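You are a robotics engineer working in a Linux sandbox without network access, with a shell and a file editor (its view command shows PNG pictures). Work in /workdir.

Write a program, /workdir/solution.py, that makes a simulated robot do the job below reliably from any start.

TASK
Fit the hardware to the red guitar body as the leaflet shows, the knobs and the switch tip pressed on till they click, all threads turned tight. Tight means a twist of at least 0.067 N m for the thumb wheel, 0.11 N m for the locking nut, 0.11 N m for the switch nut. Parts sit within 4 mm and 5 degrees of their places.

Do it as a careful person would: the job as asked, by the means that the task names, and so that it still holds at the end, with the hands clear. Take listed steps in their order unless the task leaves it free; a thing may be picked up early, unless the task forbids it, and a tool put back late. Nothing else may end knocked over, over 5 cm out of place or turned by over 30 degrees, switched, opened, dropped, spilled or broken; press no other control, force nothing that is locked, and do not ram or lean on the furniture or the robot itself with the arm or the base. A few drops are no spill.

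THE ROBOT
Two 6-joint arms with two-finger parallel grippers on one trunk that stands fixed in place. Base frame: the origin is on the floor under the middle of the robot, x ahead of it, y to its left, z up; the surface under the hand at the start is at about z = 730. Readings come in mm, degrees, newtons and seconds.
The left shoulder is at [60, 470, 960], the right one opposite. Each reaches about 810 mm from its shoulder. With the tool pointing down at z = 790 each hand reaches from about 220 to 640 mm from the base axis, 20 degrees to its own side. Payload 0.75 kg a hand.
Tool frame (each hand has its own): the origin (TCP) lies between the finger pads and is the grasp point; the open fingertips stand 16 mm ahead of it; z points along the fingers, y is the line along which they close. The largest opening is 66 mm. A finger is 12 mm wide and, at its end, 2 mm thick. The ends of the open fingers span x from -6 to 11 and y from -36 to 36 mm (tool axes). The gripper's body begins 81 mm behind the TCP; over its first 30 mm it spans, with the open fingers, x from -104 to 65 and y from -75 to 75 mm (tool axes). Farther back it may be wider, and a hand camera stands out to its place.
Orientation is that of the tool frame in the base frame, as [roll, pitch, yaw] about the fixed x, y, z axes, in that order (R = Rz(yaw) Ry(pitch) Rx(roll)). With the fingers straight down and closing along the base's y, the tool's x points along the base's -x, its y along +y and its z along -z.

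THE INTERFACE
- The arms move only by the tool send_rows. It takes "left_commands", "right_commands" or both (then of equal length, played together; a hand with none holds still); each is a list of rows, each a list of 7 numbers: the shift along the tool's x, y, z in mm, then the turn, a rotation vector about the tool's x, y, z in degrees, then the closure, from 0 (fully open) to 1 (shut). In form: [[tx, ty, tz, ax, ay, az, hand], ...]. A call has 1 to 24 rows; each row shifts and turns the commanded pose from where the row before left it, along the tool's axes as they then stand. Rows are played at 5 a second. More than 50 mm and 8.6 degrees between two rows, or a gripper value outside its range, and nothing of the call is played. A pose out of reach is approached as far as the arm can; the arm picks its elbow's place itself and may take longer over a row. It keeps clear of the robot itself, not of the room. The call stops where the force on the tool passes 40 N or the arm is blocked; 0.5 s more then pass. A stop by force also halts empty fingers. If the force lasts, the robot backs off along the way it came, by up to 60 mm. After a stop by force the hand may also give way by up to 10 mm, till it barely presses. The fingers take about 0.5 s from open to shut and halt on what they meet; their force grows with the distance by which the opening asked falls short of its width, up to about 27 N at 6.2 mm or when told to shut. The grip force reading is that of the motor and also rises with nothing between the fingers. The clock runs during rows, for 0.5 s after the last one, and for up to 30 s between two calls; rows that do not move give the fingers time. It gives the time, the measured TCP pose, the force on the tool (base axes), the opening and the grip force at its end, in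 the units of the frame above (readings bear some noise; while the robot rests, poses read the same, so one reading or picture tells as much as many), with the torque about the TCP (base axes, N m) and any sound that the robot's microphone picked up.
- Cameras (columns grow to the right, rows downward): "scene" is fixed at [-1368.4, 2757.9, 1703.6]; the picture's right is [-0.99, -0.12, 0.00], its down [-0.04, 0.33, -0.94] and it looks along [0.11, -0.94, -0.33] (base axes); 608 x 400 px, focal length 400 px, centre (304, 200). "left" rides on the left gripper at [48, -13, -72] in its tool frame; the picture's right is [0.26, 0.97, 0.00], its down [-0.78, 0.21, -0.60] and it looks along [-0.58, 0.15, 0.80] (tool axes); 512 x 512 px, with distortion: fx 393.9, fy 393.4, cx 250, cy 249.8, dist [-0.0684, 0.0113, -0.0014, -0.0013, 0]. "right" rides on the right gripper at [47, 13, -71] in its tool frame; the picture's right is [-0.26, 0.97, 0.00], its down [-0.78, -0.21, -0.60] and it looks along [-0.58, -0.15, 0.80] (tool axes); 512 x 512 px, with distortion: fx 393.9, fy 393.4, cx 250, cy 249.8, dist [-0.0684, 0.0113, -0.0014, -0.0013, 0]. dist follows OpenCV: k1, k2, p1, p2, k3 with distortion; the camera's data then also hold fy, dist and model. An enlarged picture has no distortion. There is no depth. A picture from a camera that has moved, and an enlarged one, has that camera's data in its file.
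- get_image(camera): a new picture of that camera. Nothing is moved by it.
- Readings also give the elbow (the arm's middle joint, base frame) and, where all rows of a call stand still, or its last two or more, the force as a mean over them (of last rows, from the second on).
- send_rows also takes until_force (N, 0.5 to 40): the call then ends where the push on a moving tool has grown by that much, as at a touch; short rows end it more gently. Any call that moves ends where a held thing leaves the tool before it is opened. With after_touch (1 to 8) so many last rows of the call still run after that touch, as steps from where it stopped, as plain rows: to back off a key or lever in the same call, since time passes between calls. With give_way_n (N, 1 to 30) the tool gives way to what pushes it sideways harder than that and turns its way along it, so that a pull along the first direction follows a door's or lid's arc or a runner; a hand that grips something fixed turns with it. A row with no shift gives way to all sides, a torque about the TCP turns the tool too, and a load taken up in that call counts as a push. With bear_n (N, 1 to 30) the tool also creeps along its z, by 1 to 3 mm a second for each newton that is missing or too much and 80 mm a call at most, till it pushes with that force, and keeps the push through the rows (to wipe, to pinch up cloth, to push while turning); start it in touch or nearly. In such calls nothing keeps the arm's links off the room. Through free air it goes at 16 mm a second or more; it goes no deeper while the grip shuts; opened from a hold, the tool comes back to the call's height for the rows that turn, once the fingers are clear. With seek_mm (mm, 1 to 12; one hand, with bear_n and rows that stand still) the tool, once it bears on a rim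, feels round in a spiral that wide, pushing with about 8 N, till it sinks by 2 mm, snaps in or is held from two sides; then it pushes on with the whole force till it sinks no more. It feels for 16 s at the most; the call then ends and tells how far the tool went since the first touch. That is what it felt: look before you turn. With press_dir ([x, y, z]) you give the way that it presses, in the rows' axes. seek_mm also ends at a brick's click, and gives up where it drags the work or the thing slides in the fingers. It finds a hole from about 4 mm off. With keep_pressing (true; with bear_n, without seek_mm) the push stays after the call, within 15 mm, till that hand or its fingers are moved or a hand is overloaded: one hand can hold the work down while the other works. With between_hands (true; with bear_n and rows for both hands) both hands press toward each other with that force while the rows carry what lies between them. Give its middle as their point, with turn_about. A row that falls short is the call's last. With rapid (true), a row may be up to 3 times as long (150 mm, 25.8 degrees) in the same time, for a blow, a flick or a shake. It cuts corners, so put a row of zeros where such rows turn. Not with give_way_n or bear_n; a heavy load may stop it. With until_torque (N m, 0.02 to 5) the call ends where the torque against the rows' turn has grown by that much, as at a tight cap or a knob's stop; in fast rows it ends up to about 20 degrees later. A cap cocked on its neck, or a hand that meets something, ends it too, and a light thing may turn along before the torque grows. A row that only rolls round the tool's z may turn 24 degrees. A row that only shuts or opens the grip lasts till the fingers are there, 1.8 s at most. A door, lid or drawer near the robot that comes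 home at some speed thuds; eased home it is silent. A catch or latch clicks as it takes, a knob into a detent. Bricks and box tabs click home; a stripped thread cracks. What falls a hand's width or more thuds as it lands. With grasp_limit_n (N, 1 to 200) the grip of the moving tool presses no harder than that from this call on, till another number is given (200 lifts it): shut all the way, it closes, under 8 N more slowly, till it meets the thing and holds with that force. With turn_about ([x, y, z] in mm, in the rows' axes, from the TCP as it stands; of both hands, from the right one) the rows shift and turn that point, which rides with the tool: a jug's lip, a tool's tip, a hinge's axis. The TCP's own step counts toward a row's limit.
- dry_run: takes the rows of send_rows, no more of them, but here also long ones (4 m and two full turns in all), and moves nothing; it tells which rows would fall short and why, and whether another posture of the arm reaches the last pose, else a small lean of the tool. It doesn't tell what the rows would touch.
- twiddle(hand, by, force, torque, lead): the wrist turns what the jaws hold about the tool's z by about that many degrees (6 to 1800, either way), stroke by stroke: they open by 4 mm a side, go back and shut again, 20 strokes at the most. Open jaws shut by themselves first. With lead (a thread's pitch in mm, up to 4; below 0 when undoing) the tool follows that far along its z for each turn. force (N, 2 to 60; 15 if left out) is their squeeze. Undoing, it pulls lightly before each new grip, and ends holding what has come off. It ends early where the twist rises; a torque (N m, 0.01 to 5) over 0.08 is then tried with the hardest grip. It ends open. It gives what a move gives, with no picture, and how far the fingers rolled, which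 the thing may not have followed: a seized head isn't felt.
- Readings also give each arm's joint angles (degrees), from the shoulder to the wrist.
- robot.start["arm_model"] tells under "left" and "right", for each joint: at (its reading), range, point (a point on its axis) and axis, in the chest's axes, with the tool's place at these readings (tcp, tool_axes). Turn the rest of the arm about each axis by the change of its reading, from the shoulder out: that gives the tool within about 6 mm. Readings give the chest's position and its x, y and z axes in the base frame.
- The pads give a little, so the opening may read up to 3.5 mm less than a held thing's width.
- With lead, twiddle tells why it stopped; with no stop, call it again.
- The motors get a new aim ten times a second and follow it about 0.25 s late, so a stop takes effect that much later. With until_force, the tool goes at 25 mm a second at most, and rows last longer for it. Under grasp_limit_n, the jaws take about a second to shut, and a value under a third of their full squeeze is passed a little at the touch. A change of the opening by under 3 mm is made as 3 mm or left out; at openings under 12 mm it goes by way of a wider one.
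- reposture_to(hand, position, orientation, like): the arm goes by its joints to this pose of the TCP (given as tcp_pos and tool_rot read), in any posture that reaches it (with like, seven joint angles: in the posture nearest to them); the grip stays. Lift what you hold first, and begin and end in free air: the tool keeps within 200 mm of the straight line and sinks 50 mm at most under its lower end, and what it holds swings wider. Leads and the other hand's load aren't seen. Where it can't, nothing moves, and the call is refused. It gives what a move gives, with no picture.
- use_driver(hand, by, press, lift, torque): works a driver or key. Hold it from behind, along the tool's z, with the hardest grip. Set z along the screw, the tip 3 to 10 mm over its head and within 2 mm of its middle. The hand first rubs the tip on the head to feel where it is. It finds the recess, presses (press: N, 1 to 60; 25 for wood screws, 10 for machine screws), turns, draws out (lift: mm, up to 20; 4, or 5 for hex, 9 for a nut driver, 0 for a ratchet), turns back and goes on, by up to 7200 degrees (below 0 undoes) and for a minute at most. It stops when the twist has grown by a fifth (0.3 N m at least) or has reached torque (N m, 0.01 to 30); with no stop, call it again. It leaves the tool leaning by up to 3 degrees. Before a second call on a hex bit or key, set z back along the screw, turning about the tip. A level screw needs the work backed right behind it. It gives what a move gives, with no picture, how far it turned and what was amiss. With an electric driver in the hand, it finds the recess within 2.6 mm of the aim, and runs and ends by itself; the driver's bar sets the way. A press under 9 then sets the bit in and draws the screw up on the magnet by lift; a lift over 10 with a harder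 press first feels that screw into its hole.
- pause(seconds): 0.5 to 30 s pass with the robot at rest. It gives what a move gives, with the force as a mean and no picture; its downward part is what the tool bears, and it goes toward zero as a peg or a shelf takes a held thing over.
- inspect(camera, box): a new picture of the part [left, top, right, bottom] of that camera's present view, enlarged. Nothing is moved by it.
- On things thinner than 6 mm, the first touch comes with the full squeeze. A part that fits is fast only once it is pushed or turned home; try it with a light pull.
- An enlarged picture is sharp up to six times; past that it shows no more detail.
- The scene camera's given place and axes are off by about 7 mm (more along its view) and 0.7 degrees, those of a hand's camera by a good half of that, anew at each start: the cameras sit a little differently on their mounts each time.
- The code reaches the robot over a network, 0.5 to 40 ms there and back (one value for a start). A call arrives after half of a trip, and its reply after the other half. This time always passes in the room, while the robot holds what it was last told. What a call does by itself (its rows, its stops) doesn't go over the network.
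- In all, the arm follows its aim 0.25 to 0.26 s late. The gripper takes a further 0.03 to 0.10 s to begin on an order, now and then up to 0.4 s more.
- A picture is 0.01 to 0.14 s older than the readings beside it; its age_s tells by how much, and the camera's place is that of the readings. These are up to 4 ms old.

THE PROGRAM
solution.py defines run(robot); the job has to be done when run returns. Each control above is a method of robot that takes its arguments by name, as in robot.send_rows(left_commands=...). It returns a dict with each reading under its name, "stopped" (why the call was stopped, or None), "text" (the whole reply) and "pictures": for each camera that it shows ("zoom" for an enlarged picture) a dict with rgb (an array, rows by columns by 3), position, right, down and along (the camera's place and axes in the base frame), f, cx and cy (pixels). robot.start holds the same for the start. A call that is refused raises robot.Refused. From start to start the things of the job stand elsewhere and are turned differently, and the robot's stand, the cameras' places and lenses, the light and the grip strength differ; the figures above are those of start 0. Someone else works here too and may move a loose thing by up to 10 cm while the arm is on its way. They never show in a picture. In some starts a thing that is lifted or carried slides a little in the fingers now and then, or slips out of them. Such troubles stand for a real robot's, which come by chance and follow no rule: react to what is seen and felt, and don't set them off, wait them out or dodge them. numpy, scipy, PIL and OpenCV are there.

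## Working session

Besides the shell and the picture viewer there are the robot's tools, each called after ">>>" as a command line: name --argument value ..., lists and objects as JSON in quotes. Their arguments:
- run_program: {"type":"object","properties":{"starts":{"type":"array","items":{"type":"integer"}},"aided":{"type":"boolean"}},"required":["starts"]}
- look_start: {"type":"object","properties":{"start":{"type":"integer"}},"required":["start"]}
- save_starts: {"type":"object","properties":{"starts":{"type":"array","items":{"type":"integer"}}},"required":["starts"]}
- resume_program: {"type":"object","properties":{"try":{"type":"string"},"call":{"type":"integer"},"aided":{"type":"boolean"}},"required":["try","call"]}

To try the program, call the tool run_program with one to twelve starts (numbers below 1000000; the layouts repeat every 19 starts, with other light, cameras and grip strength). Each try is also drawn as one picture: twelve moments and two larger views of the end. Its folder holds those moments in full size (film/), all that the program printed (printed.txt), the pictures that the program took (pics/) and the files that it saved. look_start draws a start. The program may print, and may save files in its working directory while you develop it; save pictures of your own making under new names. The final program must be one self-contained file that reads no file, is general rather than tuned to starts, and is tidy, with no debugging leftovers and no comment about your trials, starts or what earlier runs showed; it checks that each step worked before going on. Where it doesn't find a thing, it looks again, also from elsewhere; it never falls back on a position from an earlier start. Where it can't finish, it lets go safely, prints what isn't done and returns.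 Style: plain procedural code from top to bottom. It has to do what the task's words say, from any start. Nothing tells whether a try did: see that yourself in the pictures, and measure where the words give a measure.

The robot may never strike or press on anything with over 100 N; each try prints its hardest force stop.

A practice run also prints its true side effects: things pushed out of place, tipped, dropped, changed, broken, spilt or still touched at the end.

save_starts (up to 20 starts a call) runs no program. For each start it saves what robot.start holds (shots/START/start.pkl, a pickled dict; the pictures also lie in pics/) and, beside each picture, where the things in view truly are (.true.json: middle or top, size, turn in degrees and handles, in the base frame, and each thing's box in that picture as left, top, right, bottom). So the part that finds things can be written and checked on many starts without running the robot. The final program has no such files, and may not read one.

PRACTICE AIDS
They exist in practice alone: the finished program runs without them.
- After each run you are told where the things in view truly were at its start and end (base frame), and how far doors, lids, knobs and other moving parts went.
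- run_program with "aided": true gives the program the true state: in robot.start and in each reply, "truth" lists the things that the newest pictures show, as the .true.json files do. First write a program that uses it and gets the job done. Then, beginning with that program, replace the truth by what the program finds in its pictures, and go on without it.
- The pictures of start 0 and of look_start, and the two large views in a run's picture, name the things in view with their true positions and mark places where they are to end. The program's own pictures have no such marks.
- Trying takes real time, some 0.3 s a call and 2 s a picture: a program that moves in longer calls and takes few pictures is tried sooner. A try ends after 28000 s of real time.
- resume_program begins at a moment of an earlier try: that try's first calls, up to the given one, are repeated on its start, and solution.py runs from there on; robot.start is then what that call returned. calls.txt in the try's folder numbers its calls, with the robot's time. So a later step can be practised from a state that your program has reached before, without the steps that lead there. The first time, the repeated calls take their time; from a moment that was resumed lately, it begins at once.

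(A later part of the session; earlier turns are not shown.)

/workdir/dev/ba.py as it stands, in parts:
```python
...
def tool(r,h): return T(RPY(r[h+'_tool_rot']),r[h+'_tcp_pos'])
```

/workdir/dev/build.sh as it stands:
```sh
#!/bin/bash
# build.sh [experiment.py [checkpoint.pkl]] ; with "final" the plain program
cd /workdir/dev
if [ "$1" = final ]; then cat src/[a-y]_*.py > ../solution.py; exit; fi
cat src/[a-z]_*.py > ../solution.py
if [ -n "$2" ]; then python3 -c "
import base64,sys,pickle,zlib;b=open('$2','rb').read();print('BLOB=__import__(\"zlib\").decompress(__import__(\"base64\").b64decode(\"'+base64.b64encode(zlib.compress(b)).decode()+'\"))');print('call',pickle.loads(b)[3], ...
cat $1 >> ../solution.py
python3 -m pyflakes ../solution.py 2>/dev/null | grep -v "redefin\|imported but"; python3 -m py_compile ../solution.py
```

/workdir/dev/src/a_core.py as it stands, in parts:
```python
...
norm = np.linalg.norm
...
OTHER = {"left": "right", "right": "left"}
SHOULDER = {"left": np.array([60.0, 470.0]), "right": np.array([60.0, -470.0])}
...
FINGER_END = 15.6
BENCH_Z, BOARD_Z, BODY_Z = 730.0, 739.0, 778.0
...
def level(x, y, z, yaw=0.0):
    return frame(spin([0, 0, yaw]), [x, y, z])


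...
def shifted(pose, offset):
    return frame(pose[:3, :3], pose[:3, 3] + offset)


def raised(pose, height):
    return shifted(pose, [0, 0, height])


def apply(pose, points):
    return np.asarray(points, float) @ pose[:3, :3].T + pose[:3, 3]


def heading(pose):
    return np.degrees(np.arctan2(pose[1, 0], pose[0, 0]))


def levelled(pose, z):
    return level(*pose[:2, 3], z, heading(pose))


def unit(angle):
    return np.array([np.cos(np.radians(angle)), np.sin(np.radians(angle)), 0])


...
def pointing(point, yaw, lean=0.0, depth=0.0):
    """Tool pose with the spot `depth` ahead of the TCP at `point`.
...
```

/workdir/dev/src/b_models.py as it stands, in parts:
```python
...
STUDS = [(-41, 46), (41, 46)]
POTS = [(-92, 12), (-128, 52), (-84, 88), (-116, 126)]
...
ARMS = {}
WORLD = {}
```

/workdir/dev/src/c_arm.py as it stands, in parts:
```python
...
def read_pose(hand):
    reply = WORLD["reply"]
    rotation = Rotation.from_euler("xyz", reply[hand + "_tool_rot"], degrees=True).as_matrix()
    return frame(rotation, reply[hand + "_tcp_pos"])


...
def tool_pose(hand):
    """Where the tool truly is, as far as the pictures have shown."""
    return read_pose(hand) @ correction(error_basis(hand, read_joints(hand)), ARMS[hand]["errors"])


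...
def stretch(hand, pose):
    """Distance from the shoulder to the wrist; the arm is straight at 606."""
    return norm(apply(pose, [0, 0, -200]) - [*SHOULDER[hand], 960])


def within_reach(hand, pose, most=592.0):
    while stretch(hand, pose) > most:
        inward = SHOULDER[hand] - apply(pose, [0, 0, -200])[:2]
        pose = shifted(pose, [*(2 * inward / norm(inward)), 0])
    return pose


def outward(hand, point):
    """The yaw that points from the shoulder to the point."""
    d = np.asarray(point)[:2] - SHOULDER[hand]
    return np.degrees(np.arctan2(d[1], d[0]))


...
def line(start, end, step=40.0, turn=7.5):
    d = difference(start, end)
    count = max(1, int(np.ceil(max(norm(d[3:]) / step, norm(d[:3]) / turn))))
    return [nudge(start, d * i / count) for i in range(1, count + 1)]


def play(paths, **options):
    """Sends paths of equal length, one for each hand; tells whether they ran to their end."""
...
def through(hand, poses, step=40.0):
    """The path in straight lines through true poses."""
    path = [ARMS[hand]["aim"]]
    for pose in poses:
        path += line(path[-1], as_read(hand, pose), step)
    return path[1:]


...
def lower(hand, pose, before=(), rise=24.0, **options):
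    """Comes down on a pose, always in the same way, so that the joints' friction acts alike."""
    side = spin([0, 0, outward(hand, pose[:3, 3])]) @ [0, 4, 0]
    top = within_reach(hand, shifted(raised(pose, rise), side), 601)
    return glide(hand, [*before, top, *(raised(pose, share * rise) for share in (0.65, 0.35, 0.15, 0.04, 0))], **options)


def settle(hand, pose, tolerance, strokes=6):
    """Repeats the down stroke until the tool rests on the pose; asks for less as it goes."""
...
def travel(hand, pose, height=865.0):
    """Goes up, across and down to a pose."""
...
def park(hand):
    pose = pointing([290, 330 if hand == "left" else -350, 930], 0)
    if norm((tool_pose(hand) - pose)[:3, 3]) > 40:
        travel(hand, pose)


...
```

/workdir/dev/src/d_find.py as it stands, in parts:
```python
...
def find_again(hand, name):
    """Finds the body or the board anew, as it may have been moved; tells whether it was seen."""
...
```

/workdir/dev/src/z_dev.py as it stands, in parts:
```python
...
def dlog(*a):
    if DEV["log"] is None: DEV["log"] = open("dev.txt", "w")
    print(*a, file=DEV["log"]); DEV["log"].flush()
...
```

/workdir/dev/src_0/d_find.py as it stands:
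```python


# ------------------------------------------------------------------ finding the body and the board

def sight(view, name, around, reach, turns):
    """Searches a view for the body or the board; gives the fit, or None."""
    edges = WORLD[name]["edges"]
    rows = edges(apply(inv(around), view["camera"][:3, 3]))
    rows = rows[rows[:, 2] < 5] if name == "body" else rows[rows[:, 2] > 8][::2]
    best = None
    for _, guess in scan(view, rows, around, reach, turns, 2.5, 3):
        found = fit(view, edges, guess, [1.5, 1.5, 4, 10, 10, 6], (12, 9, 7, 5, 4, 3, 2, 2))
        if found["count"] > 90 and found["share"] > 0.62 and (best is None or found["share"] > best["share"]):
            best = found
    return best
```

```bash
cd /workdir/dev; cat src/d_find.py src/e_body.py
```

```text
# ------------------------------------------------------------------ finding the body and the board

# Hand, the spot on the thing that it looks at, distance, yaw and lean.
SURVEY = {
    "board": [("right", (0, 0), 320, 0, 0), ("right", (-50, 0), 260, 0, 0), ("right", (-70, 30), 200, 60, 0),
              ("right", (-60, -30), 200, -50, 0), ("right", (40, 0), 220, 0, 15)],
    "body": [("right", (-20, -70), 280, 40, 0), ("right", (-20, -90), 210, 85, 0), ("right", (-20, -80), 210, 10, 10),
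             ("left", (-40, 20), 300, -30, 0), ("left", (-60, 50), 220, 10, 0), ("left", (-60, 30), 220, -80, 0),
             ("left", (-20, 10), 200, -45, 20)],
}


def sight(view, name, reach, swing):
    """Searches a view for the body or the board, and files what it finds; tells whether it did."""
    thing, best = WORLD[name], None
    around = levelled(thing["pose"], thing["z"])
    rows = thing["edges"](apply(inv(around), view["camera"][:3, 3]))
    for layer in [rows[rows[:, 2] < 5]] if name == "body" else [rows[rows[:, 2] > 8][::2], rows[rows[:, 2] == 0]]:
        for _, guess in scan(view, layer, around, reach, range(-swing, swing + 1, 3), 2.5, 3) if len(layer) else ():
            found = fit(view, thing["edges"], guess, [1.5, 1.5, 4, 10, 10, 6], (12, 9, 7, 5, 4, 3, 2, 2))
            if found["count"] > min(90, 0.6 * len(rows)) and found["share"] > (best["share"] if best else 0.62):
                best = found
    if best:
        note_sighting(view, name, best)
    return best is not None


def survey(name):
    """Looks at the body or the board from several sides, which also shows the arms' errors."""
    seen = []
    for hand, spot, distance, yaw, lean in SURVEY[name]:
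        if name == "body":
            park(OTHER[hand])
        travel(hand, viewpoint(hand, apply(WORLD[name]["pose"], [*spot, 0]), distance, yaw, lean))
        view = look(hand)
        if (seen and sight(view, name, 50, 9)) or sight(view, name, 150, 36):
            seen.append(hand)
    return all(seen.count(hand) >= 2 for hand, *_ in SURVEY[name])


def find_again(hand, name):
    """Finds the body or the board anew, as it may have been moved; tells whether it was seen."""
    thing = WORLD[name]
    park(OTHER[hand])
    ARMS[hand]["opening"], thing["stand"] = FULL_OPENING, None
    for spot, distance, swing in (((-30, -10), 280, 0), ((-40, 30), 320, 35), ((-20, -40), 320, -35)):
        point = apply(thing["pose"], [*spot, 0])
        travel(hand, viewpoint(hand, point, distance, outward(hand, point) + swing, 10))
        if sight(look(hand), name, 140, 36):
            return True
    return False


def refit(view, name):
    """Moves the body or the board to where a close view shows it; False if the view speaks against it."""
    thing = WORLD[name]
    anchor = thing["pose"] if thing["stand"] is None else WORLD["stands"][thing["stand"]]["pose"]
    guess = nudge(anchor, difference(anchor, thing["pose"]) * [0, 0, 1, 1, 1, 0])
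    found = fit(behind_held(view), thing["edges"], guess, [0.3, 0.3, 0.7, 4, 4, 1.5], (14, 10, 7, 5, 4, 3, 2, 2))
    if found["count"] >= 12 and found["share"] > 0.55:
        thing["pose"] = found["pose"]
        return True
    return found["count"] < 12


# ------------------------------------------------------------------ drawing the body within reach

def hook(hand, point, yaw):
    """The pose and lean with which the shut fingers pull at a point, leaning no more than the reach asks."""
    lean = -8
    while lean < 46 and stretch(hand, pointing(point, yaw, lean, FINGER_END)) > 585:
        lean += 1
    return pointing(point, yaw, lean, FINGER_END) @ level(-8.3, 0, 0), lean


def pull_body(hand, goal):
    """Hooks the fingers into the bridge cavity and slides the body toward the goal.

    The arm gives way under the body's friction, sideways most of all, so the aim leads the tool.
    """
    body, arm = WORLD["body"], ARMS[hand]
    start, end = (apply(pose, [-43, -35, -9.5]) for pose in (body["pose"], goal))
    back, yaw = unit(heading(body["pose"])), heading(body["pose"]) + 12
    entry = hook(hand, start + 9 * back, yaw)[0]
    park(OTHER[hand])
    arm["opening"] = 0
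    travel(hand, raised(entry, 45))
    settle(hand, raised(entry, 16), 2.0)
    lower(hand, entry, rise=16)
    count, lead = max(int(norm(end - start) / 25) + 1, 4), np.zeros(3)
    for i in range(count + 1):
        pose, lean = hook(hand, start + (end - start) * i / count, yaw)
        side = unit(outward(hand, pose[:3, 3]) + 90)
        give = 2.6e-4 * norm(pose[:2, 3] - SHOULDER[hand]) ** 2 * ((end - start) @ side) / norm(end - start) * side
        give[2] = -0.45 * (lean + 8)
        ahead = (lead + give) * min(1, 62 / norm(lead + give)) * (i > 0)
        if not play({hand: through(hand, [shifted(pose, ahead)], 7)}):
            break
        lead += 0.5 * (pose - tool_pose(hand))[:3, 3] * (i > 0)
    body["pose"] = shifted(goal, (tool_pose(hand) - hook(hand, end, yaw)[0])[:3, 3])
    clear = shifted(read_pose(hand), 8 * back + [0, 0, 4])
    play({hand: line(arm["aim"], clear, 20) + line(clear, within_reach(hand, raised(clear, 80), 600), 20)})


def draw_body_near():
    """Slides the body to where the right hand stands upright over every thread; tells whether it is there.

    The first pull keeps to the middle, so that the long horn stays clear of the parts board.
    """
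    body = WORLD["body"]
    body["tilt"] = 1.5
    for attempt in range(7):
        farthest = max(stretch("right", pointing(apply(body["pose"], [*spot, 30]), 0)) for spot in STUDS + POTS)
        if farthest < 589 + attempt:
            return True
        pull_body("right", level(445, 0, BODY_Z) if body["pose"][0, 3] > 500 else level(332, -37, BODY_Z, 5))
        if not find_again("right", "body"):
            break
    return False
```

```bash
cd /workdir/dev; cat src/f_pick.py
```

```text
# ------------------------------------------------------------------ finding and picking parts

def is_round(part):
    length, width, _ = KINDS[part["kind"]]["size"]
    return length == width


def part_corners(part):
    x, y, z = KINDS[part["kind"]]["size"]
    if is_round(part):
        return np.vstack([circle(0, 0, height, x / 2, ANY, 12)[:, :3] for height in (0, z)])
    return np.array([(i * x / 2, j * y / 2, k * z) for i in (-1, 1) for j in (-1, 1) for k in (0, 1)])


def behind_held(view):
    """The view without the part that the hand holds."""
    view = {**view, "mask": view["mask"].copy()}
    part = ARMS[view["hand"]]["holds"]
    if part:
        cover(view, apply(view["tool"] @ part["in_tool"], part_corners(part)))
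    return view


def colour_agrees(view, part, pose):
    """Tells a gold knob from a black one."""
    kind = KINDS[part["kind"]]
    if "gold" not in kind:
        return True
    top = apply(pose, circle(0, 0, kind["size"][2], 7, ANY)[:, :3])
    red, _, blue = np.median(sample(view["image"], project(view, view["camera"], top[None]))[0], 0)
    return ((red - blue) / (red + blue + 30) > 0.2) == kind["gold"]


def fit_part(view, part, guesses, spread, least=0.6):
    """The best pose that fits the part's edges from any of the guesses, or None."""
    fits = [fit(view, KINDS[part["kind"]]["edges"], guess, spread, (9, 7, 5, 3, 2, 2)) for guess in guesses]
    best = max(fits, key=lambda found: found["share"] * (found["count"] > 12))
    return best["pose"] if best["count"] > 12 and best["share"] > least else None


def spot_lying(view, part, reach):
    """Finds the part near where it was last seen."""
    guesses = [part["pose"]]
    if reach:
        rows = KINDS[part["kind"]]["edges"](apply(inv(part["pose"]), view["camera"][:3, 3]))
        guesses += [pose for _, pose in scan(view, rows, part["pose"], reach, [0] if is_round(part) else range(-6, 7, 2), 1.0, 2)]
    pose = fit_part(view, part, guesses, [0.1, 0.1, 0.1 if is_round(part) else 3, 3, 3, 0.1], 0.55)
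    if pose is None or not colour_agrees(view, part, pose):
        return False
    part["pose"] = levelled(pose, part["pose"][2, 3])
    return True


def support(point):
    """The height of what lies under a point."""
    body = WORLD["body"]["pose"]
    x, y, _ = apply(inv(body), [*point[:2], BODY_Z])
    if cv2.pointPolygonTest(np.float32(BODY_OUTLINE), (x, y), False) > 0:
        return apply(body, [x, y, 0])[2]
    on_board = (np.abs(apply(inv(WORLD["board"]["pose"]), [*point[:2], BOARD_Z])[:2]) < BOARD_HALF).all()
    return BOARD_Z if on_board else BENCH_Z


def whereabouts(part):
    return WORLD["board"]["pose"] @ level(*part["slot"]) if part["slot"] else part["pose"]


def search(view, part, point, reach):
    """Looks for the part on the bench, the board and the body round a point; gives its pose, or None."""
    edges, best = KINDS[part["kind"]]["edges"], None
    others = [place_of(other, 0) if other["fitted"] else whereabouts(other) for other in PARTS
              if other is not part and (other["fitted"] or other["slot"])]
    for z in {round(support(point + r * unit(a)), -1) for r in (0, reach / 2, reach) for a in range(0, 360, 30)}:
        around = level(*point[:2], z)
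        rows = edges(apply(inv(around), view["camera"][:3, 3]))
        for _, guess in scan(view, rows, around, reach, [0] if is_round(part) else range(-88, 91, 4), 1.5, 5):
            height = support(guess[:3, 3])
            if abs(height - z) > 6 or any(norm((other - guess)[:2, 3]) < 8 for other in others):
                continue
            found = fit(view, edges, levelled(guess, height), [0.3, 0.3, 3, 3, 3, 1], (7, 5, 3, 2, 2))
            if (found["count"] > 0.7 * len(rows) and found["share"] > (best["share"] if best else 0.8)
                    and colour_agrees(view, part, found["pose"])):
                best = found
    return best and levelled(best["pose"], support(best["pose"][:3, 3]))


def find_part(part):
    """Looks for a part round the place where it was last known to be, from one side after another."""
    last = whereabouts(part)[:3, 3]
    hand = "left" if last[1] > 100 else "right"
    yaw = outward(hand, last)
    park(OTHER[hand])
    ARMS[hand]["opening"] = FULL_OPENING
    for swing, ahead, aside in ((0, 0, 0), (40, 0, 70), (-40, 0, -70), (15, 90, 0), (-15, -90, 0)):
        point = last + ahead * unit(yaw) + aside * unit(yaw + 90)
        point[2] = support(point)
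        lean = np.interp(norm(point[:2] - SHOULDER[hand]), [480, 680], [0, 25])
        travel(hand, viewpoint(hand, point, 300, yaw + swing, lean))
        pose = search(look(hand), part, point, 150)
        if pose is not None:
            part["pose"], part["slot"] = pose, None
            return True
    return False


def grasp_pose(part, yaw, lean):
    """The tool pose that has the part between the pads; a long part far away is taken by its near half."""
    kind = KINDS[part["kind"]]
    pad = 1.3 if "twist" in kind else 3.0
    grip = kind["grip"] if part["slot"] else max(kind["grip"], 0.3)
    middle = (max(grip, 0) + kind["size"][2]) / 2
    slant = np.radians(lean)
    depth = FINGER_END - (middle - grip - (8.3 - pad) * np.sin(slant)) / np.cos(slant)
    along = 0 if is_round(part) else -1.5 * max(lean - 25, 0)
    return pointing(apply(part["pose"], [along, 0, middle]), yaw, lean, depth) @ level(-pad, 0, 0)


def plan_grasp(hand, part):
    """The yaw and the least lean with which the hand reaches the part."""
    yaw = outward(hand, part["pose"][:3, 3]) if is_round(part) else heading(part["pose"])
    lean = 0.0
    while lean < 45 and stretch(hand, grasp_pose(part, yaw, lean)) > np.interp(lean, [18, 35], [572, 594]):
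        lean += 1
    return yaw, lean


def check_hold(view, part):
    """Tells whether the part is between the fingers, and notes where the picture shows it."""
    if ARMS[view["hand"]]["holds"] is not part:
        return False
    guess = view["tool"] @ part["in_tool"]
    swivel = KINDS[part["kind"]].get("swivel", 0.5 if is_round(part) else 3)
    pose = fit_part(view, part, [guess], [0.3, swivel, 0.1 if is_round(part) else 1, 3, 1, 0.1])
    if pose is None or abs(difference(guess, pose)[3]) > 1.2:
        pose = fit_part(view, part, [guess if pose is None else pose], [0.3, 2 * swivel, 0.1, 4, 1, 3])
    if pose is not None:
        part["in_tool"] = inv(view["tool"]) @ pose
    return True


def pick(hand, part):
    """Takes the part from where it lies; tells whether the hand has it."""
    arm, width = ARMS[hand], KINDS[part["kind"]]["size"][1]
    yaw, lean = plan_grasp(hand, part)
    part["pose"] = level(*part["pose"][:3, 3], yaw)
    arm["opening"] = min(width + 22, FULL_OPENING)
    travel(hand, within_reach(hand, raised(grasp_pose(part, yaw, lean), 50)))
    for height, reach in ((7, 14), (0, 0), (None, 0)):
        view = look(hand)
        board_stands = not (part["slot"] and reach) or refit(view, "board")
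        if reach:
            part["pose"] = level(*whereabouts(part)[:3, 3], yaw)
        if not board_stands or not spot_lying(view, part, reach):
            rise(hand, 45)
            return False
        if height is not None:
            settle(hand, raised(grasp_pose(part, heading(part["pose"]), lean), height), 3.0 if height else 0.9)
    ease(hand)
    set_opening(hand, 0)
    part["in_tool"] = inv(view["tool"]) @ part["pose"]
    part["in_tool"][1, 3] = 0
    if not gripping(hand, part):
        let_go(hand, part)
        return False
    part["slot"], arm["holds"] = None, part
    rise(hand, 35)
    return check_hold(look(hand), part)
```

```bash
cd /workdir/dev; cat src/g_fit.py src/h_job.py
```

```text
# ------------------------------------------------------------------ setting parts down

def place_of(part, height):
    return WORLD["body"]["pose"] @ raised(part["place"], height)


def carrying(hand, part, pose):
    """The tool pose that has the held part at the pose; a round part may face any way."""
    if is_round(part):
        pose = pose @ level(0, 0, 0, outward(hand, pose[:3, 3]) - heading(pose))
    return pose @ inv(part["in_tool"])


def held_height(hand, part):
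    return (inv(WORLD["body"]["pose"]) @ tool_pose(hand) @ part["in_tool"])[2, 3]


def push_down(hand, depth, force=6.0):
    """Goes down in short steps until the tool is held up or has come that far."""
    arm, start = ARMS[hand], tool_pose(hand)[2, 3]
    free, sent = WORLD["reply"][hand + "_wrist_force"][2], 0.0
    while True:
        step = min(2.5, max(depth - (start - tool_pose(hand)[2, 3]), 1.0))
        sent += step
        done = play({hand: line(arm["aim"], raised(arm["aim"], -step), 1.3)})
        gone, push = start - tool_pose(hand)[2, 3], WORLD["reply"][hand + "_wrist_force"][2] - free
        if not done or gone > depth - 0.5 or push > force or sent - gone > 9:
            return gone


def let_go(hand, part):
    kind = KINDS[part["kind"]]
    ease(hand)
    ARMS[hand]["holds"] = None
    set_opening(hand, kind["size"][1] + kind.get("room", 12), grasp_limit_n=200)
    rise(hand, 45)


def sees_body(hand):
    """Takes a close look past the held part; if that doesn't show the body, the other hand seeks it."""
    view = look(hand)
    check_hold(view, ARMS[hand]["holds"])
    if refit(view, "body"):
        return True
    find_again(OTHER[hand], "body")
    park(OTHER[hand])
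    return False


def put_down(hand, part, turn):
    """Lays the held part on the body's tail, turned so far from the body's x; tells whether it lies there."""
    def over(height):
        return carrying(hand, part, WORLD["body"]["pose"] @ level(*TAIL, height, turn))

    for _ in range(2):
        travel(hand, within_reach(hand, over(35)))
        if not ARMS[hand]["holds"] or sees_body(hand):
            break
    if ARMS[hand]["holds"]:
        travel(hand, over(6))
        push_down(hand, held_height(hand, part) + 0.5, 4)
    if not ARMS[hand]["holds"]:
        return False
    pose = tool_pose(hand) @ part["in_tool"]
    part["pose"] = levelled(pose, support(pose[:3, 3]))
    let_go(hand, part)
    return True


def fetch(part):
    """Gets the part into the right hand.  What lies beyond its reach, the left hand lays on the body's tail."""
    for _ in range(10):
        if not part["seen"] and not find_part(part):
            return False
        part["pose"], part["seen"] = whereabouts(part), False
        hand = "right" if part["pose"][1, 3] < -100 or plan_grasp("right", part)[1] < 25 else "left"
        slanting = plan_grasp(hand, part)[1] > 15
        park(OTHER[hand])
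        if pick(hand, part):
            if hand == "right":
                return True
            part["seen"] = put_down(hand, part, -60 if slanting else 45)
        elif part["slot"]:
            before = WORLD["board"]["pose"]
            part["seen"] = find_again("right", "board") and norm(difference(before, WORLD["board"]["pose"])) > 4
    return False


def seat(hand, part):
    """Sets the held part on its place; tells whether it has gone down as far as it should."""
    kind, arm = KINDS[part["kind"]], ARMS[hand]
    travel(hand, within_reach(hand, carrying(hand, part, place_of(part, kind["entry"] + 60))))
    if arm["holds"]:
        sees_body(hand)
    for along, across in ((0, 0), (0, 0), (1, 0), (-1, 0), (0, 1), (0, -1), (2, 0), (-2, 0)):
        if not arm["holds"]:
            return False
        travel(hand, within_reach(hand, carrying(hand, part, place_of(part, kind["entry"] + 28))))
        view = look(hand)
        if not check_hold(view, part):
            return False
        refit(view, "body")
        offset = spin([0, 0, outward(hand, view["tool"][:3, 3])]) @ [0.9 * along, 0.9 * across, 0]
        lower(hand, shifted(carrying(hand, part, place_of(part, kind["entry"] + 8)), offset))
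        settle(hand, shifted(carrying(hand, part, place_of(part, kind["entry"] + 3)), offset), 0.6)
        if not arm["holds"]:
            return False
        push_down(hand, held_height(hand, part) - kind["rest"] + kind.get("beyond", 3))
        if arm["holds"] and held_height(hand, part) < (kind["entry"] + kind["rest"]) / 2:
            return True
        rise(hand, 25)
    return False


# ------------------------------------------------------------------ making parts fast

def regrip(hand, part, height, angle, pad):
    """Lets go of a threaded part, turns the wrist back to the angle and takes hold again."""
    kind = KINDS[part["kind"]]
    ease(hand)
    set_opening(hand, kind["size"][1] + 11)
    roll(hand, angle - read_joints(hand)[5])
    goal = place_of(part, height + kind["grip"])
    goal = goal @ level(0, 0, 0, heading(inv(goal) @ tool_pose(hand))) @ frame(np.diag([1, -1, -1]), [-pad, 0, FINGER_END])
    if (np.abs(difference(goal, tool_pose(hand))) > [3, 3, 3, 1.8, 2.5, 1.8]).any():
        settle(hand, goal, 1.1)
        ease(hand)
    set_opening(hand, 0, grasp_limit_n=kind["squeeze"])


def run_down(hand, part):
    """Turns the held part down its thread; tells whether it has come to the stop."""
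    kind, turned = KINDS[part["kind"]], 0.0
    if tool_pose(hand)[2, 2] > -0.995:
        regrip(hand, part, kind["rest"], read_joints(hand)[5], 1.0)
    while turned < kind["run"] + 900 and gripping(hand, part):
        start = read_joints(hand)[5]
        fast = np.clip(kind["run"] - 100 - turned, 0, 150 - start)
        free = (fast < 1 or roll(hand, fast, until_torque=0.1)) and roll(hand, 150 - start - fast, 9, until_torque=0.04)
        turned += max(read_joints(hand)[5] - start, 30)
        if not free and turned > kind["run"] - 100:
            return True
        regrip(hand, part, np.interp(turned, [0, kind["run"]], [kind["rest"], kind["home"]]), -150, 1.0)
    return False


def pull_tight(hand, part):
    """Turns on until the twist asked for is felt, then a little more, so that it stays."""
    kind = KINDS[part["kind"]]
    for _ in range(8):
        regrip(hand, part, kind["home"], -25, 2.5)
        felt = not roll(hand, 50, 3, until_torque=kind["twist"])
        if felt:
            break
    for _ in range(kind["strokes"]):
        regrip(hand, part, kind["home"], -25, 2.5)
        roll(hand, 40, 5)
    return felt


def bear_down(hand, force, depth):
    """Pushes down harder and harder, until a click, that force or that depth."""
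    start = tool_pose(hand)[2, 3]
    for _ in range(30):
        if (WORLD["clicks"] or WORLD["reply"][hand + "_wrist_force"][2] > force
                or start - tool_pose(hand)[2, 3] > depth or not play({hand: [raised(ARMS[hand]["aim"], -2)]})):
            return


def press_from_above(hand, part):
    kind = KINDS[part["kind"]]
    top = place_of(part, kind["rest"] + kind["size"][2] + 4)[:3, 3]
    pose = pointing(top, outward(hand, top), 0, FINGER_END) @ level(-3.3, 0, 0)
    ARMS[hand]["opening"] = 0
    travel(hand, raised(pose, 10))
    settle(hand, pose, 0.8)
    bear_down(hand, 33, kind["rest"] - kind["home"] + 7)
    ease(hand)
    rise(hand, 40)


def fasten(hand, part):
    """Screws or presses the seated part home and lets go; tells whether that was felt or heard."""
    kind, fast = KINDS[part["kind"]], True
    ARMS[hand]["holds"] = None
    if "twist" in kind:
        fast = run_down(hand, part) and pull_tight(hand, part)
    if "clicks" in kind:
        bear_down(hand, 24, held_height(hand, part) - kind["home"] + 2.5)
    let_go(hand, part)
    if "clicks" in kind:
        for _ in range(2):
            if not WORLD["clicks"]:
                press_from_above(hand, part)
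        fast = WORLD["clicks"] > 0
    return fast


def in_place(hand, part):
    """Tells whether a picture shows the part at home, and notes where a part with play has come to lie."""
    kind = KINDS[part["kind"]]
    ARMS[hand]["opening"] = FULL_OPENING
    for swing, distance in ((0, 170), (45, 190), (-45, 190), (0, 230)):
        point = place_of(part, kind["home"] + kind["size"][2] / 2)[:3, 3]
        travel(hand, viewpoint(hand, point, distance, outward(hand, point) + swing - 10))
        view = look(hand)
        refit(view, "body")
        home = place_of(part, kind["home"])
        pose = fit_part(view, part, [home], [1.5, 1.5, 2, 2, 2, 3], 0.55)
        if pose is not None and (np.abs(difference(home, pose)) < [4, 4, 4, 2.5, 2.5, 3.2]).all():
            pose = fit_part(view, part, [home], [0.1, 0.1, 2, 2, 2, 0.1], 0.55)
            if pose is not None and not is_round(part):
                for other in PARTS:
                    if other["spot"] == part["spot"] and not other["fitted"]:
                        other["place"] = levelled(inv(WORLD["body"]["pose"]) @ pose, 0)
            return True
    return False


# ------------------------------------------------------------------ the job

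def begin(robot):
    """Sets up what is known at the start; the poses only tell where to look first."""
    start = robot.start
    WORLD.clear()
    WORLD.update(robot=robot, reply=start, chest=np.array(start["chest position"], float),
                 sightings=[], stands=[], clicks=0)
    for name, edges, pose in (("body", body_edges, level(550, 0, BODY_Z)), ("board", board_edges, level(520, -425, BOARD_Z))):
        WORLD[name] = {"edges": edges, "pose": pose, "z": pose[2, 3], "tilt": 0.15, "stand": None}
    PARTS[:] = [{"kind": kind, "spot": spot, "place": level(*spot, 0), "slot": slot, "seen": slot is not None,
                 "pose": level(440 if "pickup" in kind else 640, 300, BENCH_Z), "fitted": False}
                for kind, spot, slot in STEPS]
    for hand in HANDS:
        picture = start["pictures"][hand]
        axes = Rotation.from_matrix(np.array([picture["right"], picture["down"], picture["along"]]).T).as_matrix()
        ARMS[hand] = {"model": start["arm_model"][hand], "errors": np.zeros(len(ERROR_SPREAD)),
                      "mount": inv(read_pose(hand)) @ frame(axes, picture["position"]),
                      "aim": read_pose(hand), "lag": np.zeros(6), "opening": FULL_OPENING, "holds": None}


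def prepare():
    """Calibrates the cameras and the arms, and draws the body within reach; tells whether all that worked."""
    return (all(calibrate_camera(hand) for hand in HANDS)
            and all(survey(name) or survey(name) for name in ("board", "body")) and draw_body_near())


def install(part):
    """Fetches, seats and fastens one part; tells whether it is fast in its place."""
    for _ in range(5):
        if not fetch(part):
            return False
        WORLD["clicks"] = 0
        if seat("right", part):
            fast = fasten("right", part)
            if in_place("right", part) and fast:
                return True
            part["pose"] = place_of(part, 0)
        elif ARMS["right"]["holds"]:
            part["seen"] = put_down("right", part, 45)
    return False


def finish():
    for hand in HANDS:
        if ARMS[hand]["holds"]:
            put_down(hand, ARMS[hand]["holds"], 45)
        ARMS[hand]["opening"] = FULL_OPENING
        park(hand)


def run(robot):
    begin(robot)
    try:
        if prepare():
            for part in PARTS:
                part["fitted"] = install(part)
                if not part["fitted"]:
                    break
        else:
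            print("The body and the parts board could not be found and brought within reach.")
    except robot.Refused as refusal:
        print("A move was refused:", refusal)
        for hand in HANDS:
            ARMS[hand]["aim"] = read_pose(hand)
    finish()
    missing = [part["kind"] for part in PARTS if not part["fitted"]]
    print("Not done: " + ", ".join(missing) if missing else "All parts are fitted.")
```

```bash
cd /workdir/dev; cat src/z_dev.py; cat off.py; cat o13.py; cat x21.py
```

```text
# ================================================================== development only
import pickle, os, sys, time, traceback
np.set_printoptions(precision=2, suppress=True, linewidth=220)
DEV = {"n": 0, "k": 0, "log": None, "part": None, "depth": 0}
def dlog(*a):
    if DEV["log"] is None: DEV["log"] = open("dev.txt", "w")
    print(*a, file=DEV["log"]); DEV["log"].flush()
class Spy:
    def __init__(self, robot): self.r = robot; self.start = robot.start; self.Refused = robot.Refused
    def __getattr__(self, name):
        def f(**kw):
            r = getattr(self.r, name)(**kw); DEV["n"] += 1
            if "time_s" in r and "right_tcp_pos" in r:
                with open("calls.pkl", "ab") as fh: pickle.dump((DEV["n"], name, kw, {k: v for k, v in r.items() if k not in ("pictures", "truth")}), fh)
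                hs = [h for h in HANDS if h + "_commands" in kw or kw.get("hand") == h] or ["right"]
                ex = {k: v for k, v in r.items() if not (k.startswith(("left_", "right_", "chest")) or k in ("text", "pictures", "truth", "stopped", "time_s", "stops so far") or k.startswith("stopped") or "allow a turn" in k)}
                odd = ex or (r["stopped"] and "until_torque" not in kw)
                dlog("%s%d %.0fs" % ("!" if odd else "#", DEV["n"], r["time_s"]), name if name != "send_rows" else "", {k: v for k, v in kw.items() if "commands" not in k} or "",
                     *["%s %s F%s Mz%s o%s/%s" % (h[0], r[h + "_tcp_pos"], r[h + "_wrist_force"], r[h + "_moment"][2], r[h + "_opening"], r[h + "_finger_force"]) for h in hs], r["stopped"] or "", ex or "")
            if "pictures" in r and name == "get_image": DEV["rgb"] = r["pictures"][kw["camera"]]["rgb"]
            if "truth" in r: DEV["truth"] = r["truth"]
            return r
        return f
_look, _fit, _begin, _push_down, _check_hold, _run = look, fit, begin, push_down, check_hold, run
def begin(robot): _begin(Spy(robot))
def truths():
    ts = DEV.get("truth") or []; return ts["things"] if isinstance(ts, dict) else ts
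def look(*a, **k):
    DEV["truth"] = None; v = _look(*a, **k); v["id"] = DEV["n"]
    pickle.dump(({**{k: x for k, x in v.items() if k not in ("image", "mask")}, "mask": cv2.imencode(".png", v["mask"])[1], "truth": truths()}, cv2.imencode(".jpg", DEV["rgb"], [1, 96, cv2.IMWRITE_JPEG_SAMPLING_FACTOR, cv2.IMWRITE_JPEG_SAMPLING_FACTOR_444])[1], state()), open("v%04d.pkl" % DEV["n"], "wb"))
    if DEV["part"]: dlog("  T%d" % DEV["n"], *["%s y%s t%s |" % (t["centre"], t.get("yaw"), t.get("tilt")) for t in truths() if t["name"].endswith(DEV["part"]["kind"])])
    return v
def fit(view, model, guess, spread, *a):
    f = _fit(view, model, guess, spread, *a)
    dlog("    f%04d" % view.get("id", 0), model.__name__[:-6], f["count"], "%.2f" % f["share"], difference(guess, f["pose"]), f["pose"][:3, 3], "%.1f" % heading(f["pose"]))
    return f
def push_down(hand, *a):
    p = ARMS[hand]["holds"]
    if p: show("over", inv(place_of(p, 0)) @ tool_pose(hand) @ p["in_tool"])
    r = _push_down(hand, *a)
    if p: show("down", inv(place_of(p, 0)) @ tool_pose(hand) @ p["in_tool"])
    return r
def check_hold(view, part):
    r = _check_hold(view, part); show("in tool", part["in_tool"]); return r
def traced(name):
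    f = globals()[name]
    def g(*a, **k):
        if name == "install": DEV["part"] = a[0]; checkpoint("i%d" % [p is a[0] for p in PARTS].index(True))
        t = time.process_time(); n = DEV["n"]; r = f(*a, **k)
        dlog("=", name, *[x["kind"] if isinstance(x, dict) else x for x in a if isinstance(x, (str, dict))], "->", r, "calls %d-%d" % (n, DEV["n"]), "t=%.0f" % WORLD["reply"]["time_s"], "cpu %.1f" % (time.process_time() - t))
        if name in ("survey", "find_again"): T = WORLD[a[-1]]["pose"]; dlog("      ", T[:3, 3], "%.1f" % heading(T), T[:2, 2] * 57.3, len(WORLD["stands"]))
        return r
    globals()[name] = g
for _n in "calibrate_camera survey find_again draw_body_near find_part pick put_down seat run_down pull_tight press_from_above fasten in_place install".split(): traced(_n)
def state():
    W = {k: v for k, v in WORLD.items() if k not in ("robot", "reply")}
    for k in ("body", "board"): W[k] = {a: b for a, b in W[k].items() if a != "edges"}
    return pickle.dumps((W, ARMS, PARTS, DEV["n"], {k: v for k, v in WORLD["reply"].items() if k not in ("pictures", "truth")}))
def checkpoint(name):
    open("ck_%s.pkl" % name, "wb").write(state()); dlog("== checkpoint", name, DEV["n"])
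def restore(robot, blob):
    W, A, P, n, reply = pickle.loads(blob); WORLD.clear(); WORLD.update(W); ARMS.update(A); PARTS[:] = P; DEV["n"] = n
    WORLD["body"]["edges"], WORLD["board"]["edges"] = body_edges, board_edges
    WORLD["robot"], WORLD["reply"] = Spy(robot), reply
def zoom(hand, point, half, name):
    v = {"camera": tool_pose(hand) @ ARMS[hand]["mount"], "f": 394, "fy": 394, "cx": 250, "cy": 250, "dist": [0] * 5}
    u = np.clip(project(v, v["camera"], np.asarray(point, float)), half, 511 - half).astype(int)
    p = WORLD["robot"].inspect(camera=hand, box=[int(x) for x in (u[0] - half, u[1] - half, u[0] + half, u[1] + half)])["pictures"]["zoom"]
    cv2.imwrite(name + ".png", p["rgb"][:, :, ::-1])
def show(tag, T): dlog("      ", tag, T[:3, 3], T[:3, 2] * 57.3)
def watch(point, hand="left", dist=240, lean=38):
    P = viewpoint(hand, np.asarray(point, float), dist, outward(hand, point), lean)
    glide(hand, [within_reach(hand, raised(P, 60)), P])
# offline helpers: load the sources and a saved view
import glob,pickle,cv2,numpy as np
src="".join(open(f).read() for f in sorted(glob.glob('/workdir/dev/src/[a-y]_*.py')))
dlog=print; exec(src)
np.set_printoptions(precision=2,suppress=True,linewidth=200)
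def load(path):
    v,png,st=pickle.load(open(path,'rb'))
    if v['mask'].shape!=(512,512): v['mask']=cv2.imdecode(v['mask'],0)
    v['rgb']=cv2.imdecode(png,1); v['image']=cv2.GaussianBlur(np.float32(v['rgb']),(0,0),0.8)
    W,A,P,n,reply=pickle.loads(st); WORLD.clear(); WORLD.update(W); ARMS.update(A); PARTS[:]=P
    WORLD['body']['edges'],WORLD['board']['edges']=body_edges,board_edges; WORLD['reply']=reply
    return v
def draw(view,model,pose,scale=1,box=None):
    C=inv(pose)@view['camera']; E=model(C[:3,3]); E=E[in_sight(view,C,E[:,:3])]
    im=np.ascontiguousarray(view['rgb'][:,:,::-1]); x0=y0=0
    if box is not None: x0,y0,x1,y1=box; im=im[y0:y1,x0:x1]
    im=cv2.resize(im,None,fx=scale,fy=scale,interpolation=cv2.INTER_CUBIC)
    if len(E):
        u,n=edge_normals(view,C,E); d,ok=nearest_edges(view,E,u,n,2); ok&=np.abs(d)<1.2
        for q,k in zip((u-[x0,y0]+.5)*scale-.5,ok): cv2.circle(im,(int(q[0]*16),int(q[1]*16)),16,(0,220,0) if k else (255,0,255),-1,cv2.LINE_AA,4)
    return im
def calls(run):
    out=[]; fh=open('/workdir/runs/%s/calls.pkl'%run,'rb')
    while True:
        try: out.append(pickle.load(fh))
        except EOFError: return out
def plot(x,y,title='',c=None,lines=False,size=(400,300)):
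    im=np.full((size[1],size[0],3),255,np.uint8); x,y=np.asarray(x,float),np.asarray(y,float)
    lo=np.array([x.min(),y.min()]); sp=np.array([np.ptp(x),np.ptp(y)])+1e-9
    f=lambda a,b:(int(35+(a-lo[0])/sp[0]*(size[0]-45)),int(size[1]-20-(b-lo[1])/sp[1]*(size[1]-40)))
    for k in (0,1):
        st=10**np.floor(np.log10(sp[k]/3)); st*=1 if sp[k]/st<8 else 2 if sp[k]/st<16 else 5
        for t in np.arange(np.ceil(lo[k]/st),(lo[k]+sp[k])/st)*st:
            p=f(t,lo[1]) if k==0 else f(lo[0],t); q=f(t,lo[1]+sp[1]) if k==0 else f(lo[0]+sp[0],t)
            cv2.line(im,p,q,(220,)*3); cv2.putText(im,'%g'%round(t,4),(p[0]-8,p[1]+14) if k==0 else (1,p[1]+4),0,.35,(0,0,0))
    c=np.arange(len(x)) if c is None else np.asarray(c,float); col=cv2.applyColorMap(np.uint8(255*(c-c.min())/(np.ptp(c)+1e-9))[:,None],cv2.COLORMAP_JET)[:,0]
    for i in range(len(x)):
        cv2.circle(im,f(x[i],y[i]),2,tuple(map(int,col[i])),-1)
        if lines and i: cv2.line(im,f(x[i-1],y[i-1]),f(x[i],y[i]),(150,)*3)
    cv2.putText(im,title,(40,13),0,.45,(0,0,0)); return im
def grid(ims,cols,out='/workdir/pics/m1.png'):
    ims=list(ims)
    while len(ims)%cols: ims.append(np.zeros_like(ims[0]))
    cv2.imwrite(out,np.vstack([np.hstack(ims[i:i+cols]) for i in range(0,len(ims),cols)]))
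from off import *
import sys
def views(run, ns):
    ims=[]
    for n in ns:
        v=load('../runs/%s/v%04d.pkl'%(run,n)); im=np.ascontiguousarray(v['rgb'][:,:,::-1]); cv2.putText(im,'%s %d'%(run,n),(4,14),0,.5,(255,0,255),1); ims.append(im)
    return ims
if __name__=='__main__':
    ims=[]
    for a in sys.argv[1:]:
        run,ns=a.split(':'); ims+=views(run,[int(n) for n in ns.split(',')])
    grid(ims,min(3,len(ims)))
def run(robot):
    begin(robot)
    prepare(); find_again("right", "board")
```

```bash
cd /workdir/runs; ls -d 04*; for s in 4 5 7 8 9 10 13 16; do echo "== $s"; grep -A1 "^= find_again\|^= survey body\|draw_body" 044_start$s/dev.txt | grep -v "^--" | head -16 | cut -c1-120 | grep -v "^=\ find\|^#\|^    f"; done
```

```text
040_start6
041_start7
042_start16
042_start4
042_start7
043_start4
043_start5
044_start10
044_start13
044_start16
044_start4
044_start5
044_start7
044_start8
044_start9
== 4
= survey body -> True calls 24-39 t=72 cpu 4.2
       [558.57   6.04 778.3 ] 0.1 [-0.02 -0.04] 2
       [471.57  -5.43 778.6 ] -5.4 [-0.05 -0.1 ] 3
       [333.87 -19.93 777.84] -2.0 [-1.19 -0.18] 4
       [333.68 -20.36 777.75] -1.9 [-1.18 -0.11] 5
       [333.5  -20.27 777.6 ] -1.9 [-1.21 -0.16] 6
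       [333.52 -20.28 777.65] -1.8 [-1.2  -0.22] 7
       [333.42 -20.68 777.44] -1.9 [-1.19 -0.16] 8
       [333.33 -20.72 777.81] -1.8 [-1.18 -0.16] 9
== 5
= survey body -> True calls 24-39 t=73 cpu 4.1
       [556.91   7.41 778.27] -0.0 [-0.06 -0.02] 2
       [463.5   -6.45 778.19] -5.6 [-0.08  0.11] 3
       [346.65 -28.41 777.  ] -15.8 [-1.08  0.04] 4
       [346.63 -28.68 777.32] -15.7 [-1.14 -0.  ] 5
       [346.57 -29.25 777.37] -15.5 [-1.24  0.03] 6
       [345.84 -29.58 777.36] -15.3 [-1.23 -0.04] 7
       [345.57 -30.62 777.43] -15.3 [-1.15  0.06] 8
       [345.47 -31.05 777.33] -15.2 [-1.17  0.04] 9
== 7
= survey body -> True calls 24-39 t=73 cpu 3.8
       [560.02   1.75 778.19] -0.3 [ 0.06 -0.23] 2
       [476.09  -6.56 779.65] -5.0 [ 0.18 -0.42] 3
       [341.71 -34.57 780.21] -13.3 [-0.88 -0.57] 4
       [341.69 -34.6  780.29] -13.3 [-0.96 -0.59] 5
       [341.73 -34.77 780.18] -13.3 [-0.91 -0.6 ] 6
       [341.37 -34.84 780.04] -13.3 [-0.97 -0.5 ] 7
       [341.27 -34.82 780.  ] -13.3 [-0.92 -0.54] 8
       [341.44 -34.71 779.8 ] -13.3 [-0.88 -0.56] 9
== 8
= survey body -> True calls 24-39 t=73 cpu 3.8
       [558.65   8.17 778.  ] 0.2 [0.04 0.04] 2
       [464.23  -5.82 777.92] -4.9 [0.05 0.05] 3
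       [357.6  -28.78 777.35] -19.4 [-1.08 -0.02] 4
       [356.2  -31.29 777.26] -18.7 [-1.07 -0.11] 5
       [355.77 -31.96 777.36] -18.6 [-1.05 -0.07] 6
       [355.12 -33.36 777.43] -18.3 [-1.11  0.  ] 7
       [354.53 -33.73 777.57] -18.2 [-1.11 -0.05] 8
       [354.6  -34.36 777.27] -18.2 [-1.11 -0.05] 9
== 9
= survey body -> True calls 24-39 t=73 cpu 3.9
       [555.93  12.68 779.02] 0.8 [-0.18 -0.13] 2
       [461.14  -3.37 778.44] -3.3 [-0.07  0.02] 3
       [331.67 -22.5  777.24] 2.0 [-1.11 -0.06] 4
= draw_body_near -> True calls 39-65 t=126 cpu 1.6
== checkpoint i0 65
       [332.11 -24.44 776.9 ] 1.9 [-1.27 -0.18] 5
== 10
= survey body -> True calls 24-39 t=73 cpu 3.8
       [563.25   6.19 778.53] 0.2 [-0.06 -0.1 ] 2
       [473.42  -4.1  779.78] -4.4 [-0.01 -0.16] 3
       [343.22 -29.06 779.93] -11.7 [-1.11 -0.31] 4
       [343.25 -29.62 779.32] -11.7 [-1.09 -0.21] 5
       [343.39 -29.78 779.7 ] -11.7 [-1.16 -0.27] 6
       [343.25 -30.08 779.48] -11.6 [-1.15 -0.23] 7
       [343.01 -30.17 779.67] -11.6 [-1.09 -0.28] 8
       [342.84 -30.79 779.48] -11.5 [-1.1  -0.23] 9
== 13
= survey body -> True calls 24-39 t=72 cpu 4.0
       [554.7    8.84 778.71] 0.1 [ 0.01 -0.28] 2
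       [466.18  -5.9  779.46] -4.4 [ 0.08 -0.35] 3
       [333.46 -35.87 779.  ] -2.6 [-0.92 -0.42] 4
= draw_body_near -> True calls 39-65 t=125 cpu 1.6
== checkpoint i0 65
       [ 529.87 -431.9   739.34] 9.4 [0.05 0.08] 5
       [333.59 -37.01 775.34] -2.5 [-1.33 -0.53] 6
       [333.67 -36.59 775.75] -2.4 [-1.32 -0.56] 7
       [333.46 -36.88 775.52] -2.4 [-1.3  -0.48] 8
== 16
= survey body -> True calls 24-39 t=73 cpu 3.9
       [552.97  10.09 778.62] -0.1 [ 0.14 -0.12] 2
       [462.41  -7.96 778.75] -4.4 [ 0.14 -0.16] 3
       [335.63 -35.74 777.77] -9.2 [-0.8  -0.17] 4
       [335.76 -35.42 777.87] -9.3 [-0.9  -0.26] 5
       [335.71 -35.52 777.72] -9.2 [-0.9  -0.17] 6
       [335.85 -35.68 777.8 ] -9.2 [-0.91 -0.16] 7
       [336.04 -35.38 777.97] -9.3 [-0.93 -0.2 ] 8
       [336.   -35.52 777.84] -9.3 [-0.96 -0.22] 9grep: warning: stray \ before white space
grep: warning: stray \ before white space
grep: warning: stray \ before white space
grep: warning: stray \ before white space
grep: warning: stray \ before white space
grep: warning: stray \ before white space
grep: warning: stray \ before white space
grep: warning: stray \ before white space
```

View /workdir/start0/pics/000_left.png

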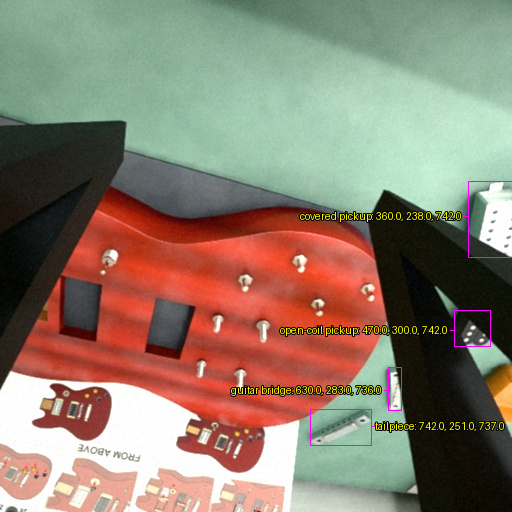

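```bash
cd /workdir/dev; cat > src/e_body.py <<'EOF'


# ------------------------------------------------------------------ drawing the body within reach

STATION = (333.0, -30.0, 8.0)

# Where the shut fingers can catch the body: the edge, how far they dip under it, and the degrees
# that the body turns for each mm of a pull there.  The bridge cavity, a post and a stud.
CATCHES = [((-43, -35, 0), 9.5, -0.05), ((-34.5, 0, 20), 13, 0.06), ((-38, 46, 23), 16, 0.19)]


def hook(hand, edge, dip, yaw):
    """The pose and lean with which the shut fingers pull at an edge, leaning no more than the reach asks."""
    for lean in range(-8, 46):
        tip = edge + dip * (np.tan(np.radians(lean + 11)) * unit(yaw) - [0, 0, 1])
        pose = pointing(tip, yaw, lean, FINGER_END) @ level(-8.3, 0, 0)
        if stretch(hand, pose) < 585:
            break
    return pose, lean


def pull_body(hand, catch, goal):
    """Hooks the fingers behind an edge of the body and slides it toward the goal.

    The arm gives way under the body's friction, sideways most of all, so the aim leads the tool.
    """
    body, arm, (edge, dip, _) = WORLD["body"], ARMS[hand], catch
    start, end = apply(body["pose"], edge), apply(levelled(goal, body["pose"][2, 3]), edge)
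    way = (end - start) / norm(end - start)
    yaw = np.clip(np.degrees(np.arctan2(-way[1], -way[0])), 0, 30)
    entry = hook(hand, start + 8 * unit(yaw), dip, yaw)[0]
    park(OTHER[hand])
    arm["opening"] = 0
    travel(hand, raised(entry, 45))
    settle(hand, raised(entry, dip + 6), 1.5)
    lower(hand, entry, rise=dip + 6)
    count, lead = max(int(norm(end - start) / 25) + 1, 3), np.zeros(3)
    for i in range(count + 4):
        pose, lean = hook(hand, start + (end - start) * min(i / count, 1), dip, yaw)
        side = unit(outward(hand, pose[:3, 3]) + 90)
        give = 2.6e-4 * norm(pose[:2, 3] - SHOULDER[hand]) ** 2 * (way @ side) * side
        give[2] = -0.45 * (lean + 8)
        ahead = (lead + give) * min(1, 62 / norm(lead + give)) * (i > 0)
        if not play({hand: through(hand, [shifted(pose, ahead)], 7)}):
            break
        short = (pose - tool_pose(hand))[:3, 3]
        lead += 0.5 * short * (i > 0)
        dlog("      pull", i, lean, short, ahead, WORLD["reply"][hand + "_wrist_force"])
        if i >= count and short @ way < 4:
            break
    body["pose"] = shifted(goal, (tool_pose(hand) - hook(hand, end, dip, yaw)[0])[:3, 3])
    clear = shifted(read_pose(hand), 8 * unit(yaw) + [0, 0, 4])
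    play({hand: line(arm["aim"], clear, 20) + line(clear, within_reach(hand, raised(clear, 80), 600), 20)})


def draw_body_near():
    """Slides the body to where the right hand stands upright over every thread; tells whether it is there.

    The first pull keeps to the middle, so that the long horn stays clear of the parts board.
    The later ones are short, each at the catch that best steers the body.
    """
    body = WORLD["body"]
    body["tilt"] = 1.5
    for attempt in range(8):
        farthest = max(stretch("right", pointing(apply(body["pose"], [*spot, 30]), 0)) for spot in STUDS + POTS)
        if farthest < 585 + 1.5 * attempt:
            return True
        here, facing = body["pose"][:2, 3], heading(body["pose"])
        if here[0] > 500:
            catch, goal = CATCHES[0], level(455, 0, BODY_Z)
        else:
            way = STATION[:2] - here
            way = way / np.ceil(norm(way) / 55)
            catch = min(CATCHES, key=lambda catch: abs(facing + catch[2] * norm(way) - STATION[2]))
            goal = level(*(here + way), BODY_Z, facing + catch[2] * norm(way))
        dlog("   goal", farthest, catch, goal[:3, 3], heading(goal))
        pull_body("right", catch, goal)
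        if not find_again("right", "body"):
            break
    return False
EOF
./build.sh x21.py
```

```text
(no output)
```

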